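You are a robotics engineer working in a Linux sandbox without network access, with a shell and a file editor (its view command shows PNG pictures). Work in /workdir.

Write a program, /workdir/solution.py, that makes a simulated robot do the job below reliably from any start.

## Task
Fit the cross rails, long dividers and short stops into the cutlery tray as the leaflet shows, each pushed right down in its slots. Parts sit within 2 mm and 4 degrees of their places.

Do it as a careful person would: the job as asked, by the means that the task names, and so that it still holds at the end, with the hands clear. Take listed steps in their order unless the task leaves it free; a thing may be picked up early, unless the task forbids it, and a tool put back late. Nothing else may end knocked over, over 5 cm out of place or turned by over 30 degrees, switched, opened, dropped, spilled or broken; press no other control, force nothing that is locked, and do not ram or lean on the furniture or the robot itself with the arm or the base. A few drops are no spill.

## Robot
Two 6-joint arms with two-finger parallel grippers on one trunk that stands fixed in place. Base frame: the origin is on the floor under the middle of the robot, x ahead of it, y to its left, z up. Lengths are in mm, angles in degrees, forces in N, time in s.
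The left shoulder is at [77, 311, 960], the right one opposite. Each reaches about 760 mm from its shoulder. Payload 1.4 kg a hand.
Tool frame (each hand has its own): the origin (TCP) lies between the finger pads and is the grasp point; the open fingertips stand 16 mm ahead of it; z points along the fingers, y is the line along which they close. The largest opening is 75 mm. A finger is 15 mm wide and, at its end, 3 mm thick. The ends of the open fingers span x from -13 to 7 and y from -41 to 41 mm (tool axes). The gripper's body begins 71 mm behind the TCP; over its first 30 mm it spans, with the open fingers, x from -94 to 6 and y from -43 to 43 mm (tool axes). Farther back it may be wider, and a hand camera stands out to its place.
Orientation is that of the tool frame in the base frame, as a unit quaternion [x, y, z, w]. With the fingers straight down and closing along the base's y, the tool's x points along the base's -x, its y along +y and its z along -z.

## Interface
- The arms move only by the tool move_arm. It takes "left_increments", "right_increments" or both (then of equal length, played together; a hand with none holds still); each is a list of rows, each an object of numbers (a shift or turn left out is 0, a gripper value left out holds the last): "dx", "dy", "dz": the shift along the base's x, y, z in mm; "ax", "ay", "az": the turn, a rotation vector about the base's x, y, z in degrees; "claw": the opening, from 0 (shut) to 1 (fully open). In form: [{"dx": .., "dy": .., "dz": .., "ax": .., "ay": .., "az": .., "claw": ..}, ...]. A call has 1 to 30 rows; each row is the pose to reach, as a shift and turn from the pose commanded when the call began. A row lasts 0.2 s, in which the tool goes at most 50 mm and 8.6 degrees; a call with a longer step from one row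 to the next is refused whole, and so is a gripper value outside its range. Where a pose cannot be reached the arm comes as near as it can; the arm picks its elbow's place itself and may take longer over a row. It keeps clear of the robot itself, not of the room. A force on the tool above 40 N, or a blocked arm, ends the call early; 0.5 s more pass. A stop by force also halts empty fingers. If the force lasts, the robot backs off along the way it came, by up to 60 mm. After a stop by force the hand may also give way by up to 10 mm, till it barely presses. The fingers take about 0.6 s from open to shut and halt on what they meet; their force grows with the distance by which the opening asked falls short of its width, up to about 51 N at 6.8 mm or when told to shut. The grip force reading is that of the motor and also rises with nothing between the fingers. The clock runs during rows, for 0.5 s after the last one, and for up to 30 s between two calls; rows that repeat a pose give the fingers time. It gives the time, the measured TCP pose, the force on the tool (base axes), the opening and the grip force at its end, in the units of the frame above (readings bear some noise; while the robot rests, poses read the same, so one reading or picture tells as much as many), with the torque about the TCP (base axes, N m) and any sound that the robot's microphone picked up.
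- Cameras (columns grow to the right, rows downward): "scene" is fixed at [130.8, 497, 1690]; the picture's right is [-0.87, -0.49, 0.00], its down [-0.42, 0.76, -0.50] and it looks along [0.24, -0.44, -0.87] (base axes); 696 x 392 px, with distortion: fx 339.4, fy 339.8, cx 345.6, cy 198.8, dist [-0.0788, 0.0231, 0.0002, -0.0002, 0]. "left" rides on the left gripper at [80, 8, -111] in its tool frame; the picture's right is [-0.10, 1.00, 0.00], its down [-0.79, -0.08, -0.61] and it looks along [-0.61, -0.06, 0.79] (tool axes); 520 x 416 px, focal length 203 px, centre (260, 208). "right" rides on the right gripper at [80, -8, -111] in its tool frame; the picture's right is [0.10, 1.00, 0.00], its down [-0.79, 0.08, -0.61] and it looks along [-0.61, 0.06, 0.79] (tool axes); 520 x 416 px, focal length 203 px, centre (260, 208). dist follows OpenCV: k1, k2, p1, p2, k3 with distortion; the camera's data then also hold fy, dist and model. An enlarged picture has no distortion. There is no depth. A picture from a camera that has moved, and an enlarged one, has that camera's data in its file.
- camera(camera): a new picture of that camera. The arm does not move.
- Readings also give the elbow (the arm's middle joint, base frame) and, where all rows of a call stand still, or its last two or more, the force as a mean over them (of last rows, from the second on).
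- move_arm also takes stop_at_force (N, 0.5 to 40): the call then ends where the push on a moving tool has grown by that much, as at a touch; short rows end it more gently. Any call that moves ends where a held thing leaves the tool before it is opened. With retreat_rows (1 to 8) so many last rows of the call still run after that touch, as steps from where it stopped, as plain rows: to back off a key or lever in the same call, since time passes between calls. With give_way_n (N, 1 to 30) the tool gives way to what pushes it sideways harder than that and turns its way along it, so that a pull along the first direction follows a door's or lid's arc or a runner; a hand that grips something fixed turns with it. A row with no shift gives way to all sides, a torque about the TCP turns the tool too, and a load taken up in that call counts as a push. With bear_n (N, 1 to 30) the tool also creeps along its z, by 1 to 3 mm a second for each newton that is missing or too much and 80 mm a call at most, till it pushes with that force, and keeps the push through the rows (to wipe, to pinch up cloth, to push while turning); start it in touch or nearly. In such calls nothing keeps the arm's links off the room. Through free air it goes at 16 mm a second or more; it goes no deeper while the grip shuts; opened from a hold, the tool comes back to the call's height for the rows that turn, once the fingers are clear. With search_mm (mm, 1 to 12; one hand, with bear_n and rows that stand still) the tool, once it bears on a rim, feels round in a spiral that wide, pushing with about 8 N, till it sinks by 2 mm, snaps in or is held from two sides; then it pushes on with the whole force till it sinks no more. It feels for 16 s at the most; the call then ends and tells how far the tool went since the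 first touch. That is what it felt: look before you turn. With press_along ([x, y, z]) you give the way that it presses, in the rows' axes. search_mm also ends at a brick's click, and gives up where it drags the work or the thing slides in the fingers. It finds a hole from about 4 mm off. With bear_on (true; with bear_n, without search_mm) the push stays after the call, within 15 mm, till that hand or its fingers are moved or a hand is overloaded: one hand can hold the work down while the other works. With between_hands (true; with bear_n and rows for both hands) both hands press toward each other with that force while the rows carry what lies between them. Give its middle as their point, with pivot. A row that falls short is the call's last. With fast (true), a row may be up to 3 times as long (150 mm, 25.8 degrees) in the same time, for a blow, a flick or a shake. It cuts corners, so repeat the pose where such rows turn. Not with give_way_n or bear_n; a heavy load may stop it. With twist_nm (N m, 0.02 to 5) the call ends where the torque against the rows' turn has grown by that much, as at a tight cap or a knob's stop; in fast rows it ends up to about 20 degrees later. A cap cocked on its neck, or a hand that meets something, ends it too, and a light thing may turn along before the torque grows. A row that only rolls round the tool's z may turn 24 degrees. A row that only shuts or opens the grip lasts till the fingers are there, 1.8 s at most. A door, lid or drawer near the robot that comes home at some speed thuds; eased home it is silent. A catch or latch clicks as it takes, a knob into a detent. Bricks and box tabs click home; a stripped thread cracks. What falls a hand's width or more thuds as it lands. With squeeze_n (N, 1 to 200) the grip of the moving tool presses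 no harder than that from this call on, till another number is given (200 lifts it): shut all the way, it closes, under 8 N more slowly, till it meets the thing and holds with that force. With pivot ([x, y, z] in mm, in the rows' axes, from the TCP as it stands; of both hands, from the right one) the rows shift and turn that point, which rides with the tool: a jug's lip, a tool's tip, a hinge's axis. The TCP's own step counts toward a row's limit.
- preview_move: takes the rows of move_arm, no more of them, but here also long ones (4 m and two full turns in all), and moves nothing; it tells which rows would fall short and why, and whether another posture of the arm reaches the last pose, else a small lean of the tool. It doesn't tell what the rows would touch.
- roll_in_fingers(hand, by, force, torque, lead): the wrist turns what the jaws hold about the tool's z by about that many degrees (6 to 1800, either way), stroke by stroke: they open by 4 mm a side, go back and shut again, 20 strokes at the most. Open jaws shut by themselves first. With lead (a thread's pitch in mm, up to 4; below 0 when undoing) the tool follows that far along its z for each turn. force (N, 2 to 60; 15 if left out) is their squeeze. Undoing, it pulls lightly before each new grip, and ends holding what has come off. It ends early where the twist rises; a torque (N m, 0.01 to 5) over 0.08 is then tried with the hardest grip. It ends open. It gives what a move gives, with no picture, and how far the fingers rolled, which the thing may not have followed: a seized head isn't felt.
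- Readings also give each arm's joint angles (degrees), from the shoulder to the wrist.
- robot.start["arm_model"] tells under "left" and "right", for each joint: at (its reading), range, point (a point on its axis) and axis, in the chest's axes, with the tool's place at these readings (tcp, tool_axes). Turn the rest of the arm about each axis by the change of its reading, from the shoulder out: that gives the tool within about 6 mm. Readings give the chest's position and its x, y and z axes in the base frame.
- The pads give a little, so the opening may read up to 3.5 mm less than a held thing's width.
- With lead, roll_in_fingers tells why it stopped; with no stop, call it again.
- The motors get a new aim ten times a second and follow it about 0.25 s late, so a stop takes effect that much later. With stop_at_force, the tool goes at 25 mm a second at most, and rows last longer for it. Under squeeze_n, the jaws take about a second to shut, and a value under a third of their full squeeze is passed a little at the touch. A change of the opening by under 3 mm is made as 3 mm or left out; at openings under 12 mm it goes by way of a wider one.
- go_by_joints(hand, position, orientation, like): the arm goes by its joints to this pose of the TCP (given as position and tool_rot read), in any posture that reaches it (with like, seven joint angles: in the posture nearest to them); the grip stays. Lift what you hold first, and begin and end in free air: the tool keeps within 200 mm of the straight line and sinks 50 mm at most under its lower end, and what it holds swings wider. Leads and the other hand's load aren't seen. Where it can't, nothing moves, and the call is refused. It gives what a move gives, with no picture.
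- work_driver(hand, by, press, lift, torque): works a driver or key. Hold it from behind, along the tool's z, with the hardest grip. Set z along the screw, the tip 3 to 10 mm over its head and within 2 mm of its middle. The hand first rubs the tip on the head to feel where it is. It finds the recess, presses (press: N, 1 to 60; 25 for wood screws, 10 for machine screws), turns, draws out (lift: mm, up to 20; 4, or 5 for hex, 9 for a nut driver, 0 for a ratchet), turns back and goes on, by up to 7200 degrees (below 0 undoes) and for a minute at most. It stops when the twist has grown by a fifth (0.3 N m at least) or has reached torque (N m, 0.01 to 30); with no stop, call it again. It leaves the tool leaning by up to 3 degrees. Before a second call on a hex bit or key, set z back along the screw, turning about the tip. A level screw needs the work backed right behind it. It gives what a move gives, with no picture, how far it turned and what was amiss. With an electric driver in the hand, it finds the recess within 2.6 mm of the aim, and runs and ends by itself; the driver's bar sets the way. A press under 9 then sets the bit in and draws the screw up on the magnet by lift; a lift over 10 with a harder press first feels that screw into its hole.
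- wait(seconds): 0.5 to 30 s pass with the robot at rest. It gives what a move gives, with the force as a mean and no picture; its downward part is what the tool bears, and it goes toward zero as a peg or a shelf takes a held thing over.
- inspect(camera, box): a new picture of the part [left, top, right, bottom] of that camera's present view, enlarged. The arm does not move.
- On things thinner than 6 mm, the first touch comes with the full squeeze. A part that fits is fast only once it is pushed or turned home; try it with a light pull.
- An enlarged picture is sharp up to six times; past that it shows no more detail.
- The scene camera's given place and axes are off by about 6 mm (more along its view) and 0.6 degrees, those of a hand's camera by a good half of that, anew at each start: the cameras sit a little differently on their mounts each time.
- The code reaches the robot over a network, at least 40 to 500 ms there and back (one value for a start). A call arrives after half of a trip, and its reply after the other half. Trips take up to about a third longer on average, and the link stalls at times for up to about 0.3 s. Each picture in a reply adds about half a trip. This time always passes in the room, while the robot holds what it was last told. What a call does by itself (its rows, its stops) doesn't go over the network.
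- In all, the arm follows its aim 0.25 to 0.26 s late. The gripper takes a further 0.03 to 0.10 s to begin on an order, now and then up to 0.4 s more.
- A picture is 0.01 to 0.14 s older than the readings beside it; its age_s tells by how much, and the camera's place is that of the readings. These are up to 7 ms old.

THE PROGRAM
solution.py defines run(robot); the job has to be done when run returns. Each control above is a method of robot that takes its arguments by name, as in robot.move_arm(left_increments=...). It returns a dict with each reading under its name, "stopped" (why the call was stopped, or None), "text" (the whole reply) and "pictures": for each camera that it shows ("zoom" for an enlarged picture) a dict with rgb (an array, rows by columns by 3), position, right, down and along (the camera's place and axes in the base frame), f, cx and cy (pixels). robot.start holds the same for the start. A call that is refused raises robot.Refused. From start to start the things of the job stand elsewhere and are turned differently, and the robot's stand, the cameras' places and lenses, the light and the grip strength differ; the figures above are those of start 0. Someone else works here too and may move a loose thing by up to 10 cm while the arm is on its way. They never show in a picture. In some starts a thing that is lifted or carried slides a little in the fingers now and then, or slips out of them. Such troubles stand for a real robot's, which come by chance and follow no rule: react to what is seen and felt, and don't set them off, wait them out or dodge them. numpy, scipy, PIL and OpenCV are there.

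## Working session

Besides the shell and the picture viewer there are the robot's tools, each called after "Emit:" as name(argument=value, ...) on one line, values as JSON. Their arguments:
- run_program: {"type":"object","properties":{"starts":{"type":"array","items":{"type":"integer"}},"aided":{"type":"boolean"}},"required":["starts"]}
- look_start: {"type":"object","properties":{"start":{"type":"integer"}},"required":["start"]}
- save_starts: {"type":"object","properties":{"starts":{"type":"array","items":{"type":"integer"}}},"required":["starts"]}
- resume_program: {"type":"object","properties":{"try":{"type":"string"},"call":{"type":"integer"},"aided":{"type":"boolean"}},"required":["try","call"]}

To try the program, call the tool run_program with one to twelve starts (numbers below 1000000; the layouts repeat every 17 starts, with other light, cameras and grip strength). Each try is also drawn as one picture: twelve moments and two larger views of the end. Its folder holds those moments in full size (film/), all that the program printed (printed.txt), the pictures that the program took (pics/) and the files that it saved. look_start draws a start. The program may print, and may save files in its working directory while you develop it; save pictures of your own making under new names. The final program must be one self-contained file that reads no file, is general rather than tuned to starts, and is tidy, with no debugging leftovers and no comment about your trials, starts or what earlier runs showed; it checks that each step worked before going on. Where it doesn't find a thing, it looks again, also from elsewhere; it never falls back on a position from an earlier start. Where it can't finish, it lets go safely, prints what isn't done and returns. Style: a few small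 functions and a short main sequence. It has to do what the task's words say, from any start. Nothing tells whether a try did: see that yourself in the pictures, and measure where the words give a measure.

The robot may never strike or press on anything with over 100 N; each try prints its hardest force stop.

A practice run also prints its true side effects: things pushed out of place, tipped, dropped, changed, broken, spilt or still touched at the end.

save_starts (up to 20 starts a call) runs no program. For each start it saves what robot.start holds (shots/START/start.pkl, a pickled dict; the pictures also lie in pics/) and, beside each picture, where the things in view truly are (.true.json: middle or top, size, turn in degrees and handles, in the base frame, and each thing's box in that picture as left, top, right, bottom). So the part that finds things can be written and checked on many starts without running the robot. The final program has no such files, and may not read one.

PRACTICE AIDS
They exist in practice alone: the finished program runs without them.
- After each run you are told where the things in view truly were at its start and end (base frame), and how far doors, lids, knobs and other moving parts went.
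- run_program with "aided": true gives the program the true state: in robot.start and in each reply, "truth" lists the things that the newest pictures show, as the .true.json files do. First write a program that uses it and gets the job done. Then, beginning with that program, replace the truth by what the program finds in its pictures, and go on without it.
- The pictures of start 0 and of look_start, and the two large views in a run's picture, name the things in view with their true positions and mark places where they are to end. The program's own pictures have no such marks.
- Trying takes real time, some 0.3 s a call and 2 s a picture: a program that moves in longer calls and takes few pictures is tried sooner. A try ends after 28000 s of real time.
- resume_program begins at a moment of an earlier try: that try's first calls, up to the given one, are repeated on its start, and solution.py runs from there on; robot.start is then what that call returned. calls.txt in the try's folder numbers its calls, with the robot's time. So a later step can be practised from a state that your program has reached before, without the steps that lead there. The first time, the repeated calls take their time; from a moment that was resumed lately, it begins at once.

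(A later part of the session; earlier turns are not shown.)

```bash
cd /workdir; cat dev/src/c_arm.py dev/src/d_cell.py
```

```text
JOINTS = [0, 1, 3, 4, 5, 6]
STIFFNESS = np.radians([80, 80, 80, 12, 10, 10]) * 1000
FULL_OPENING = 75
DOWN = pose(turn=(0, 180, 0))
FINGER_OUTLINE = [((7.3, 20.8, -49), (7.1, 6.4, -14.2)), ((7.1, 6.4, -14.2), (6.9, 1.9, 12)),
                  ((6.9, 1.9, 12), (5, 0.7, 15.4)), ((-2.6, -0.6, 16), (-30.2, 0.2, -15.7))]


def corners(xs, ys, zs):
    return np.stack(np.meshgrid(xs, ys, zs), -1).reshape(-1, 3).astype(float)


FINGER_Z, FINGER_BACK, FINGER_THICK = (-70, -46, -35, -15, 16), (-94, -94, -58, -31, -4), (28, 22, 16, 6.5, 3)
FINGER = [corners(np.linspace(np.interp(z, FINGER_Z, FINGER_BACK), 7, 9), (0, np.interp(z, FINGER_Z, FINGER_THICK)), z)
          for z in np.linspace(16, -70, 17)]
PALM = corners(np.linspace(-94, 6, 6), np.linspace(-43, 43, 6), (-71, -101))
WRIST = corners((-75, -13), (-31, 31), (-101, -170))
CAMERA = corners((70, 83, 96), np.linspace(-20, 20, 5), (-104, -132))


def hand_lumps(opening):
    """The hand as convex lumps, in the tool's frame."""
    pieces = [np.vstack(FINGER[first:first + 5]) + (0, opening / 2, 0) for first in range(0, 16, 4)]
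    return [piece * (1, sign, 1) for piece in pieces for sign in (1, -1)] + [PALM, WRIST, CAMERA]


def hand_pose(position, heading, lean=0):
    """Fingers down, leaning forward along the heading; the camera is behind them."""
    return pose(position, (0, 0, heading)) @ pose(turn=(0, -lean, 0)) @ DOWN


def gap(first, second):
    """Shift and turn from one pose to another, in the base's axes."""
    turn = Rotation.from_matrix(second[:3, :3] @ first[:3, :3].T).as_rotvec(degrees=True)
    return np.r_[second[:3, 3] - first[:3, 3], turn]


def nudged(place, step):
    """The pose shifted, and turned about its own origin, in the base's axes."""
    moved = pose(turn=step[3:]) @ place
    moved[:3, 3] = place[:3, 3] + step[:3]
    return moved


class Arm:
    """Joint angles are as read; poses are true ones, as far as the calibration knows."""

    def __init__(self, robot, side):
        self.robot, self.side = robot, side
        model = {key: np.array(value) for key, value in robot.start['arm_model'][side].items()}
        self.zero, self.limits = model['at'][JOINTS], model['range'][JOINTS]
        self.pivots, self.axes = model['point'][JOINTS] + robot.start['chest position'], unit(model['axis'][JOINTS])
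        self.rest = pose(model['tcp'] + robot.start['chest position'])
        self.rest[:3, :3] = Rotation.from_matrix(model['tool_axes'].T).as_matrix()
        self.offsets, self.base, self.sag = np.zeros(6), np.eye(4), np.zeros(6)
        self.held, self.hold = None, None
        self.read(robot.start)
        self.aim = self.reading
        self.lens = View(robot.start['pictures'][side])
        self.mount = inv(self.tool) @ self.lens.eye
        self.find_fingers(self.lens)

    def chain(self, joints):
        """The tool's pose, its Jacobian (per radian) and a point on each joint's axis."""
        turns = Rotation.from_rotvec(self.axes * (joints - self.zero)[:, None], degrees=True).as_matrix()
        link, step, pivots, axes = np.eye(4), np.eye(4), np.zeros((6, 3)), np.zeros((6, 3))
        for i, turn in enumerate(turns):
            pivots[i], axes[i] = apply(link, self.pivots[i]), link[:3, :3] @ self.axes[i]
            step[:3, :3], step[:3, 3] = turn, self.pivots[i] - turn @ self.pivots[i]
            link = link @ step
        tool = link @ self.rest
        return tool, np.vstack([np.cross(axes, tool[:3, 3] - pivots).T, axes.T]), pivots

    def inverse(self, tool, joints, limits):
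        weights = np.array([1, 1, 1, 200, 200, 200.0])
        for _ in range(40):
            reached, jacobian, _ = self.chain(joints)
            miss = gap(reached, tool)
            miss = np.r_[miss[:3], np.radians(miss[3:])] * weights
            if np.linalg.norm(miss) < 0.02:
                break
            jacobian = jacobian * weights[:, None]
            step = np.degrees(jacobian.T @ np.linalg.solve(jacobian @ jacobian.T + 100 * np.eye(6), miss))
            joints = np.clip(joints + step * min(1, 20 / np.abs(step).max()), *limits.T)
        return joints, np.linalg.norm(miss)

    def solve(self, tool, seed=None, margin=2):
        """The joint angles for a true pose, and by how much they miss it."""
        seed = self.joints if seed is None else seed
        limits = self.limits + self.offsets[:, None] + (margin, -margin)
        joints, miss = self.inverse(inv(self.base) @ tool, seed + self.offsets, limits)
        return joints - self.offsets, miss

    def tool_at(self, joints):
        return self.base @ self.chain(joints + self.offsets)[0]

    @property
    def tool(self):
        return self.tool_at(self.joints)

    def read(self, reply):
        self.reading = pose(reply[self.side + '_position'])
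        self.reading[:3, :3] = Rotation.from_quat(reply[self.side + '_tool_rot']).as_matrix()
        angles = np.array(reply[self.side + '_joint angles'])[JOINTS]
        self.joints = self.inverse(self.reading, angles, self.limits + (-9, 9))[0]
        self.opening = reply[self.side + '_gripper_width']
        self.force = np.array(reply[self.side + '_wrist_force'])
        if self.held:
            self.held.pose = self.tool @ self.hold

    def find_fingers(self, view):
        """Correct the camera's mount by where it sees the fingers."""
        share = np.linspace(0.05, 0.95, 12)[:, None]
        best = 0
        for depth in (0, -7, 7):
            view.eye = self.mount @ pose((0, 0, depth))
            points, normals = [], []
            for sign in (1, -1):
                for ends in FINGER_OUTLINE:
                    start, end = (np.add(ends, (0, self.opening / 2, 0))) * (1, sign, 1)
                    points.append(start + share * (end - start))
                    normals.append(np.tile(unit(view.project(end) - view.project(start))[::-1] * (-sign, sign), (len(share), 1)))
            points, normals = np.vstack(points), np.vstack(normals)
            edges = [(view, points, normals, np.full(points.shape, 0.577))]
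            motion, fit, _ = fit_edges(edges, view.eye, (3, 3, 5, 0.3, 0.3, 0.3), (10, 6, 3, 2))
            if fit > best:
                best, mount = fit, inv(motion) @ view.eye
        self.finger_fit = best
        if best > 0.4:
            self.mount = mount

    def play(self, aims, opening=None):
        """Send aims as rows; False if the robot broke off."""
        for first in range(0, len(aims), 30):
            batch = aims[first:first + 30]
            rows = [dict(zip(('dx', 'dy', 'dz', 'ax', 'ay', 'az'), gap(self.aim, aim).tolist())) for aim in batch]
            if opening is not None:
                rows[0]['claw'] = opening / FULL_OPENING
            reply = self.robot.move_arm(**{self.side + '_increments': rows})
            self.read(reply)
            self.aim = batch[-1]
            if reply['stopped']:
                self.aim = self.reading
                return False
        return True

    def line(self, start, end, speed):
        """Aims within reach that take the tool along a straight line, easing in and out."""
        first, last = (self.inverse(aim, seed, self.limits)[0] for aim, seed in ((start, self.joints), (end, self.zero)))
        way = gap(start, end)
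        turn = np.linalg.norm(way[3:])
        count = int(7.5 * max(np.linalg.norm(way[:3]), 6 * turn, 3 * np.abs(last - first).max()) / speed) + 1
        aims = []
        for share in np.arange(1, count + 1) / count:
            share = share ** 2 * (3 - 2 * share)
            aim, joints = nudged(start, share * way), first + share * (last - first)
            if turn > 120:
                aim[:3, :3] = self.chain(joints)[0][:3, :3]
            aims.append(self.chain(self.inverse(aim, joints, self.limits + (1, -1))[0])[0])
        return aims

    def aim_for(self, tool, push=np.zeros(6)):
        """The soft joints' aim must lead them for the tool to rest at this pose and exert this force and moment."""
        reading, jacobian, _ = self.chain(self.solve(tool)[0])
        lead = jacobian @ (jacobian.T @ push / STIFFNESS)
        return nudged(reading, self.sag + np.r_[np.radians(lead[:3]), lead[3:]])

    def move(self, *tools, speed=170, opening=None, pause=1):
        """Through free air."""
        aims = [self.aim]
        for tool in tools:
            aims += self.line(aims[-1], self.aim_for(tool), speed)
        done = self.play(aims[1:] + aims[-1:] * pause, opening)
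        self.sag += 0.25 * np.clip(gap(self.reading, self.aim) - self.sag, -4, 4)
        return done

    def settle(self, tool, within=1.0, tries=4):
        """Work the soft joints' lag off, till the tool rests at this pose."""
        goal = self.chain(self.solve(tool)[0])[0]
        for _ in range(tries):
            miss = gap(self.reading, goal)
            if np.linalg.norm(miss * (1, 1, 0.6, 1, 1, 2)) < within:
                break
            self.play([nudged(self.aim, 0.8 * np.clip(miss, -6, 6))] * 2)

    def grip(self, opening):
        self.play([self.aim] * 4, opening)

    def lumps(self):
        return [apply(self.tool, lump) for lump in hand_lumps(self.opening)]

    def picture(self):
        view = View(self.robot.camera(camera=self.side)['pictures'][self.side])
        view.eye = self.tool @ self.mount
        view.hide(self.lumps())
        return view

    def zoom(self, point, times):
        """An enlarged picture round a point; None if the point is out of view."""
        self.lens.eye = self.tool @ self.mount
        view = enlarge(self.robot, self.side, self.lens, point, times)
        view.hide(self.lumps())
        return view

    def calibrate(self, sightings):
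        """Fit joint offsets and base to pairs of joint angles and true camera poses; gives the worst miss."""
        def misses(values):
            self.offsets, self.base = values[:6], pose(values[6:9], values[9:])
            return np.array([gap(self.tool_at(joints) @ self.mount, eye) for joints, eye in sightings]) * (1, 1, 1, 5, 5, 5)

        spread = (2.5,) * 6 + (12, 12, 4, 0.4, 0.4, 1.5)
        values = least_squares(lambda v: np.r_[misses(v).ravel(), v / spread], np.zeros(12)).x
        return np.abs(misses(values)).max()
SAFE_Z = TABLE_Z + 78


def yaw(place):
    return np.degrees(np.arctan2(place[1, 0], place[0, 0]))


def level(place, z=None):
    return pose((*place[:2, 3], place[2, 3] if z is None else z), (0, 0, yaw(place)))


def raised(place, height):
    return pose((0, 0, height)) @ place


def viewpoint(arm, target, heading, lean, distance):
    """The tool pose at which the camera has the target in the free part of its picture."""
    tool = hand_pose((0, 0, 0), heading, lean)
    return pose(target - apply(tool @ arm.mount, distance * unit(np.array([0, -0.45, 1])))) @ tool


def viewpoints(arm, target, distances):
    """Reachable poses for looking at the target, each with its joint angles."""
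    bearing = np.degrees(np.arctan2(*(target - arm.pivots[0])[1::-1]))
    found = []
    for distance in distances:
        for lean in (0, 15, 30):
            for turn in (0, -40, 40, -80, 80):
                tool = viewpoint(arm, target, bearing + turn, lean, distance)
                points = apply(tool, np.vstack(hand_lumps(FULL_OPENING)))
                if points[:, 2].min() > SAFE_Z + 30 and points[:, 0].min() > 170:
                    joints, miss = arm.solve(tool, arm.zero, margin=12)
                    if miss < 1:
                        found.append((tool, joints))
    return found


class Cell:
    """What is known of the tray and the parts, and the arms that look at them."""

    def __init__(self, robot):
        self.robot = robot
        self.arms = [Arm(robot, side) for side in ('left', 'right')]
        self.tray, self.loose, self.fitted = None, [], []

    @property
    def things(self):
        return [self.tray] + self.fitted + self.loose

    def other(self, arm):
        return self.arms[arm is self.arms[0]]

    def travel(self, arm, tool, opening=None):
        """Up, across and down."""
        points = np.vstack(hand_lumps(arm.opening) + ([apply(arm.hold, arm.held.shape.points)] if arm.held else []))
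        rise, fall = (SAFE_Z - apply(end, points)[:, 2].min() for end in (arm.tool, tool))
        if rise > 5:
            arm.move(raised(arm.tool, rise), speed=120)
        return arm.move(*([raised(tool, fall)] if fall > 5 else []), tool, opening=opening, pause=2)

    def park(self, arm):
        side = np.sign(arm.pivots[0, 1])
        self.travel(arm, hand_pose((270, 420 * side, TABLE_Z + 250), 0))

    def calibrate(self, arm):
        """Look at the tray from well-spread postures and fit the arm's model to what the camera saw."""
        options = viewpoints(arm, raised(self.tray.pose, 30)[:3, 3], (260, 330))
        sightings = []
        for _ in range(8):
            seen = [joints for joints, _ in sightings]
            index = int(np.argmax([min(np.linalg.norm(joints - q) for q in seen) for _, joints in options])) if seen else 0
            self.travel(arm, options.pop(index)[0], FULL_OPENING)
            view = arm.picture()
            slide_eye(view, [self.tray], self.things, 3 if seen else 8, (-2, 0, 2) if seen else (-6, -3, 0, 3, 6))
            locate_eye([view], [self.tray], self.things, reaches=(10, 6, 3))
            share = locate_eye([view], [self.tray], self.things, reaches=(3, 2))[0]
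            debug('calibrate', view, [self.tray], self.things, share=share, joints=arm.joints, moved=gap(arm.tool @ arm.mount, view.eye))
            if share > 0.5:
                sightings.append((arm.joints, view.eye))
                miss = arm.calibrate(sightings)
                debug('miss', miss=miss, offsets=arm.offsets, base=twist(arm.base))
            if len(sightings) == 4 or not options:
                return

    def see_tray(self, arm, views):
        """Shifts along the table count as the tray's, all else as the arm's error."""
        movers = [self.tray] + self.fitted
        motion, share, cov = match(views, movers, self.things, self.tray.pose, (5, 5, 2, 0.5, 0.5, 1))
        seen = motion @ self.tray.pose
        if share > 0.45:
            shift = level(seen, TABLE_Z) @ inv(self.tray.pose)
            for thing in movers:
                thing.pose = shift @ thing.pose
            correction = self.tray.pose @ inv(seen)
            arm.base = correction @ arm.base
            for view in views:
                view.eye = correction @ view.eye
            if arm.held:
                arm.held.pose = arm.tool @ arm.hold
        debug('tray', views[0], movers, self.things, share=share, moved=twist(inv(self.tray.pose) @ motion @ self.tray.pose), sd=np.sqrt(np.diag(cov)))
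        return share

    def see_part(self, part, views, spread, frame=None):
        frame = part.pose if frame is None else frame
        motion, share, cov = match(views, [part], self.things, frame, spread)
        if share > 0.4:
            part.pose = motion @ part.pose
        debug('part', views[-1], [part], self.things, share=share, moved=twist(inv(frame) @ motion @ frame), sd=np.sqrt(np.diag(cov)))
        return share
```

```bash
cd /workdir; cat dev/src/e_plan.py dev/src/f_skills.py; cat dev/dbg.py dev/exp2.py dev/build.py dev/draw.py
```

```text
SEATS = ([(RAIL, pose((x, 0, 6), (0, 0, 90))) for x in RAIL_X]
         + [(DIVIDER, pose((0, y, 6))) for y in DIVIDER_Y]
         + [(STOP, pose((x, y, 6), (0, 0, 90))) for x, y in ((95, 77.25), (50, 25.75), (95, -25.75), (50, -77.25))])
GRIPS = {RAIL: (-22, 15), DIVIDER: (-40, 22), STOP: (0, 18)}
HALF_TURN = pose(turn=(0, 0, 180))


def clearance(points, things):
    """The least distance from the points to the things and the table; below 0 inside."""
    least = points[:, 2].min() - TABLE_Z
    for thing in things:
        local = apply(inv(thing.pose), points)
        local = local[(np.abs(local - (0, 0, thing.shape.size[2] / 2)) < thing.shape.size / 2 + 25).all(1)][:, None]
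        if len(local):
            beyond = np.maximum(thing.shape.boxes[:, 0] - local, local - thing.shape.boxes[:, 1])
            least = min(least, (np.linalg.norm(beyond.clip(0), axis=2) + beyond.max(2).clip(None, 0)).min())
    return least


def grip_pose(shape, lean):
    """The tool's pose in a part's frame: on its faces, near the top."""
    along, depth = GRIPS[shape]
    centring = depth * (np.tan(np.radians(lean)) - np.tan(np.radians(42 - lean))) / 2
    return hand_pose((along + centring, 0, shape.size[2] - depth), 0, lean) @ pose((0, 0, -16))


def strain(arm, tools, bend):
    """How awkward these poses are for the arm, which is at its best with the elbow bent and the wrist off its stops."""
    cost, joints = 0, arm.zero
    for tool in tools:
        joints, miss = arm.solve(tool, joints)
        if miss > 0.5:
            return np.inf
        room = np.minimum(joints - arm.limits[:, 0], arm.limits[:, 1] - joints)
        cost = max(cost, max(0, bend - joints[2]) ** 2 / 50 + ((12 - room[3:]).clip(0) ** 2).sum() / 10)
    return cost


def crowding(tool, opening, things):
    free = clearance(apply(tool, np.vstack(hand_lumps(opening))), things)
    return max(0, 5 - free) ** 2 / 2


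class Plan:
    """Which arm takes which part to which seat. grip and take are tool poses in the seat's and the part's frame."""

    def __init__(self, cost, arm=None, seat=None, grip=None, part=None, take=None, opening=None):
        self.cost, self.arm, self.seat, self.grip, self.part, self.take, self.opening = cost, arm, seat, grip, part, take, opening


def faces_outward(arm, tool):
    return tool[:2, 0] @ unit(tool[:2, 3] - arm.pivots[0, :2]) < 0.3


def seat_plans(cell, shape, seat, tray):
    """The ways to hold a part while it goes into this seat of a tray that stands there, best first."""
    others = [Thing(thing.shape, tray @ inv(cell.tray.pose) @ thing.pose) for thing in [cell.tray] + cell.fitted]
    plans = []
    for arm, flip, lean in product(cell.arms, (np.eye(4), HALF_TURN), range(0, 45, 5)):
        grip = flip @ grip_pose(shape, lean)
        tool = tray @ seat @ grip
        if faces_outward(arm, tool):
            cost = lean / 8 + strain(arm, [tool, raised(tool, 60)], 70) + crowding(tool, shape.size[1] + 14, others + cell.loose)
            plans.append(Plan(cost, arm, seat, grip))
    return sorted(plans, key=lambda plan: plan.cost)


def best_plan(cell, part, plans):
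    """The best of these ways by which the part can also be taken from where it stands."""
    best = Plan(1000)
    others = [thing for thing in cell.things if thing is not part]
    flips = (np.eye(4),) if part.shape is DIVIDER else (np.eye(4), HALF_TURN)
    for tilt, plan, flip in product((0, -5, 5, -9, 9, -12, 12), plans, flips):
        take = flip @ pose(turn=(tilt, 0, 0)) @ plan.grip
        tool, cost = part.pose @ take, plan.cost + 2 * abs(tilt)
        if cost < best.cost and faces_outward(plan.arm, tool):
            cost += strain(plan.arm, [tool, raised(tool, 45)], 40)
            if cost < best.cost:
                penalty, opening = min((crowding(tool, part.shape.size[1] + room, others) + (22 - room) / 4, part.shape.size[1] + room)
                                       for room in (22, 14, 8))
                if cost + penalty < best.cost:
                    best = Plan(cost + penalty, plan.arm, plan.seat, plan.grip, part, take, opening)
    return best


def match_parts(cell, shape, seats, tray):
    """Plans for as many of these seats as there are parts, with the least cost in all."""
    parts = [part for part in cell.loose if part.shape is shape]
    ways = [seat_plans(cell, shape, seat, tray) for seat in seats]
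    plans = [[best_plan(cell, part, way) for part in parts] for way in ways]
    return [plans[i][j] for i, j in zip(*linear_sum_assignment([[plan.cost for plan in row] for row in plans]))]
RIM = 50


def look_at(cell, arm, part, spread):
    view = arm.picture()
    cell.see_tray(arm, [view])
    return cell.see_part(part, [view], spread) > 0.4


def pick(cell, plan):
    """Take the part by its faces and lift it clear; False if it is not where it was or not in the fingers."""
    arm, part = plan.arm, plan.part
    cell.travel(arm, raised(part.pose @ plan.take, 70), FULL_OPENING)
    if not look_at(cell, arm, part, (8, 8, 3, 0.3, 0.3, 2)):
        return False
    arm.move(raised(part.pose @ plan.take, GRIPS[part.shape][1] + 14), speed=100, opening=plan.opening, pause=2)
    if not look_at(cell, arm, part, (3, 3, 2, 0.3, 0.3, 1)):
        return False
    arm.move(part.pose @ plan.take, speed=60)
    arm.settle(part.pose @ plan.take)
    arm.grip(0)
    miss = twist(inv(plan.take) @ inv(part.pose) @ arm.tool)
    debug('shut', miss=miss, w=arm.opening)
    arm.held, arm.hold = part, inv(plan.grip @ pose(miss[:3] * (1, 0, 1), miss[3:] * (0, 1, 0)))
    arm.move(raised(arm.tool, 20), speed=50)
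    return True


def watch(cell, plan):
    """Where the held part is from its seat: lengthwise, and across and up at its two ends."""
    arm, part = plan.arm, plan.part
    hold = arm.hold
    view = arm.picture()
    cell.see_tray(arm, [view])
    views = [view, arm.zoom(apply(arm.tool, (30, 0, 0)), 2)]
    cell.see_part(part, views, (2, 0.5, 1, 0.3, 1, 0.4), part.pose @ pose(plan.grip[:3, 3]))
    seen = inv(cell.tray.pose @ plan.seat) @ part.pose
    ends = apply(seen, np.outer((-1, 1), (part.shape.size[0] / 2, 0, 0)))
    debug('state', x=seen[0, 3], y=ends[:, 1], h=ends[:, 2], roll=twist(seen)[3], F=arm.force, slip=twist(inv(hold) @ inv(arm.tool) @ part.pose), sag=arm.sag)
    return seen[0, 3], ends[:, 1], ends[:, 2]


def work(cell, plan, offset, push, shake=(0, 0, 0), rows=28):
    """Aim the part at a pose near its seat and push it, shaking it lengthwise, across and round the upright.

    offset, push (force and moment about the middle of the part's foot) and shake are in the seat's frame."""
    arm = plan.arm
    place = cell.tray.pose @ plan.seat @ offset
    tool = place @ inv(arm.hold)
    aims = []
    for phase in np.linspace(0, 2 * np.pi, rows if any(shake) else 1):
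        along, across, turn = np.sin(phase * np.array((2, 1, 3))) * shake
        force, moment = np.add(push, (along, across, 0, 0, 0, turn)).reshape(2, 3) @ place[:3, :3].T
        aims.append(arm.aim_for(tool, np.r_[force, moment + np.cross(place[:3, 3] - tool[:3, 3], force)]))
    arm.play(arm.line(arm.aim, aims[0], 40) + aims[1:] + aims[-1:])


def enter(cell, plan):
    """Get a long part's near end into its groove, push it home lengthwise, then find the far groove."""
    arm, length = plan.arm, plan.part.shape.size[0]
    near = np.sign(plan.grip[0, 0])
    for _ in range(2):
        hover = cell.tray.pose @ plan.seat @ pose((-1.5 * near, 0, RIM + 5)) @ inv(arm.hold)
        arm.move(hover, speed=60)
        arm.settle(hover)
        watch(cell, plan)
    work(cell, plan, pose((-1.5 * near, 0, RIM)), (0, 0, -3, 0, 0.3 * length * near, 0))
    for turn in range(8):
        along, across, heights = watch(cell, plan)
        if heights.max() < RIM - 3:
            return True
        force = 1.0 + 0.3 * turn
        if heights.min() > RIM - 2.5:
            work(cell, plan, pose((-1.5 * near, 0, RIM)), (0, 0, -4, 0, 0.4 * length * near, 0), (0, force, 0))
        else:
            low = (-1, 1)[heights.argmin()]
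            dip = pose((0, 0, RIM - 3), (0, low * np.degrees(6 / length), 0))
            work(cell, plan, dip, (1.5 * low, 0, -4, 0, 0, 0), (0, force, force * length))
    return False


def enter_lane(cell, plan):
    arm = plan.arm
    for _ in range(2):
        hover = cell.tray.pose @ plan.seat @ pose((0, 0, RIM + 5)) @ inv(arm.hold)
        arm.move(hover, speed=60)
        arm.settle(hover)
        watch(cell, plan)
    work(cell, plan, pose((0, 0, RIM)), (0, 0, -3, 0, 0, 0))
    for turn in range(8):
        if watch(cell, plan)[2].max() < RIM - 3:
            return True
        work(cell, plan, pose((0, 0, RIM)), (0, 0, -4, 0, 0, 0), (1.0 + 0.3 * turn, 0, 0))
    return False


def sink(cell, plan):
    """Lower the part in its slots, shaking it where it catches."""
    height, stuck = RIM - 5, 0
    for _ in range(14):
        if stuck:
            force = 1.0 + 0.6 * stuck
            work(cell, plan, pose((0, 0, height)), (0, 0, -4 - stuck, 0, 0, 0), (force, force, 120 * force))
        else:
            work(cell, plan, pose((0, 0, max(0, height - 22))), (0, 0, -3, 0, 0, 0))
        before, height = height, watch(cell, plan)[2].mean()
        if height < 2:
            work(cell, plan, np.eye(4), (0, 0, -9, 0, 0, 0))
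            watch(cell, plan)
            return True
        stuck = stuck + 1 if before - height < (4 if stuck else min(before, 22) - 5) else 0
    return False


def release(cell, arm):
    part, arm.held = arm.held, None
    arm.play(arm.line(arm.aim, arm.aim_for(arm.tool), 60))
    arm.grip(part.shape.size[1] + 20)
    arm.move(raised(arm.tool, 70), speed=100)
import pickle
np.set_printoptions(precision=2, suppress=True, linewidth=220)
COUNT = [0]
LOG = []
DUMP = {}


def overlay(view, movers, things, scale=1.5):
    im = cv2.resize(view.rgb.astype(np.uint8)[:, :, ::-1], None, fx=scale, fy=scale, interpolation=cv2.INTER_CUBIC)
    pts, nor, st = visible_edges(view, movers, things)
    if len(pts) == 0:
        return im
    px = view.project(pts)
    g_, w = find_edges(view, px, nor, st, 2)
    for p, g, c in zip(px, g_, w):
        q = ((p + 0.5) * scale - 0.5) * 16
        cv2.circle(im, (int(q[0]), int(q[1])), 16, (0, 255, 0) if abs(g) < 1.2 and c > .1 else (255, 0, 255), -1, cv2.LINE_AA, 4)
    return im


def debug(tag, view=None, movers=None, things=None, **values):
    name = ''
    if view is not None:
        COUNT[0] += 1
        name = 'd%03d_%s.jpg' % (COUNT[0], tag)
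        cv2.imwrite(name, overlay(view, movers, things))
        DUMP[COUNT[0]] = dict(call=view.call, eye=view.eye, free=np.packbits(view.free), movers=[things.index(m) for m in movers if m in things],
                              things=[(t.shape.name, t.pose) for t in things])
    print('[%d]' % CALLS[0], name or tag, *['%s=%s' % (k, np.round(v, 2) if not isinstance(v, str) else v) for k, v in values.items()])


CALLS = [0]


class Logged:
    def __init__(self, robot):
        self._robot, self.start, self.Refused, self.last = robot, robot.start, robot.Refused, robot.start
        self.truth = robot.start.get('truth')

    def __getattr__(self, name):
        def call(**kw):
            CALLS[0] += 1
            reply = getattr(self._robot, name)(**kw)
            self.truth = reply.get('truth') or self.truth
            if 'time' in reply:
                self.last = reply
                extra = [l for l in reply['text'].split('\n') if l and not l.startswith(('left', 'right', 'time', 'chest', 'truth'))]
                if extra or reply['stopped']:
                    print('[%d] NOTE' % CALLS[0], reply['stopped'], extra)
            return reply
        return call


_play = Arm.play


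def logged_play(self, aims, opening=None, **kw):
    before = (self.aim, self.reading)
    ok = _play(self, aims, opening, **kw)
    LOG.append((CALLS[0], self.side, before, np.array(aims), self.reading, self.joints, self.force, self.opening))
    return ok


Arm.play = logged_play


def truth_things(th):
    S = {'cutlery tray': (TRAY, 90), 'cross rail': (RAIL, 0), 'long divider': (DIVIDER, 90), 'short stop': (STOP, 0)}
    th = th['things'] if isinstance(th, dict) else th
    return [Thing(S[t['name']][0], pose((t['centre'][0], t['centre'][1], t['foot_top_z'][0]), (0, 0, t['yaw'] + S[t['name']][1]))) for t in th if t['name'] in S]


_view = View.__init__


def view_init(self, picture):
    _view(self, picture)
    self.call = CALLS[0]


View.__init__ = view_init


def guarded(main):
    def run(robot):
        robot = Logged(robot)
        try:
            main(robot)
        finally:
            pickle.dump(LOG, open('log.pkl', 'wb'))
            pickle.dump(DUMP, open('dump.pkl', 'wb'))
    return run
@guarded
def run(robot):
    cell = Cell(robot)
    things = truth_things(robot.truth)
    cell.tray = [t for t in things if t.shape is TRAY][0]
    cell.loose = [t for t in things if t.shape is not TRAY]
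    done = []
    for arm in cell.arms:
        cell.park(arm)
    for shape in (RAIL, DIVIDER, STOP):
        seats = [seat for kind, seat in SEATS if kind is shape]
        for plan in match_parts(cell, shape, seats, cell.tray.pose):
            arm = plan.arm
            if arm is None:
                print('no plan'); continue
            print('=====', shape.name, arm.side, 'cost %.1f' % plan.cost, plan.seat[:2, 3], twist(plan.grip), plan.opening)
            if cell.other(arm) in done:
                cell.park(cell.other(arm))
            if arm not in done:
                cell.calibrate(arm); done.append(arm)
            if not pick(cell, plan):
                print('pick failed'); continue
            cell.travel(arm, cell.tray.pose @ raised(plan.seat, RIM + 15) @ inv(arm.hold))
            watch(cell, plan)
            ok = (enter_lane if shape is STOP else enter)(cell, plan) and sink(cell, plan)
            print('RESULT', ok)
            if not ok:
                return
            release(cell, arm)
            cell.loose.remove(plan.part); cell.fitted.append(plan.part); plan.part.pose = cell.tray.pose @ plan.seat
    for arm in cell.arms:
        cell.park(arm)
import sys,glob,os
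d=os.path.dirname(os.path.abspath(__file__))
def source(extra=()):
    parts=[open(f).read().strip() for f in sorted(glob.glob(d+'/src/*.py'))]+[open(d+'/'+e).read().strip() for e in extra]
    return '\n\n\n'.join(parts)+'\n'
def module(extra=()):
    import types
    open('/tmp/built.py','w').write(source(extra))
    m=types.ModuleType('built'); exec(compile(source(extra),'/tmp/built.py','exec'),m.__dict__); return m
if __name__=='__main__':
    s=source(sys.argv[1:]); compile(s,'solution.py','exec')
    open(d+'/../solution.py','w').write(s); print(len(s.split('\n')),'lines')
import cv2, numpy as np
def overlay(V,view,movers,things,scale=1.5):
    im=cv2.resize(view.rgb.astype(np.uint8)[:,:,::-1],None,fx=scale,fy=scale,interpolation=cv2.INTER_CUBIC)
    pts,nor,st=V.visible_edges(view,movers,things)
    if len(pts)==0: return im
    px=view.project(pts); gap,w=V.find_edges(view,px,nor,st,2)
    for p,g,c in zip(px,gap,w):
        q=((p+0.5)*scale-0.5)*16
        cv2.circle(im,(int(q[0]),int(q[1])),16,(0,255,0) if abs(g)<1.2 and c>.1 else (255,0,255),-1,cv2.LINE_AA,4)
    return im
def truth_things(V,th):
    S={'cutlery tray':(V.TRAY,90),'cross rail':(V.RAIL,0),'long divider':(V.DIVIDER,90),'short stop':(V.STOP,0)}
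    out=[]
    for t in th:
        if t['name'] in S:
            s,a=S[t['name']]
            out.append(V.Thing(s,V.pose((t['centre'][0],t['centre'][1],t['foot_top_z'][0]),(0,0,t['yaw']+a))))
    return out
def start_things(V,i):
    import json
    th={}
    for c in ['scene','left','right']:
        for t in json.load(open(f'/workdir/shots/{i%17}/pics/000_{c}.true.json'))['things']: th[(t['name'],tuple(t['centre']))]=t
    return truth_things(V,list(th.values()))
```

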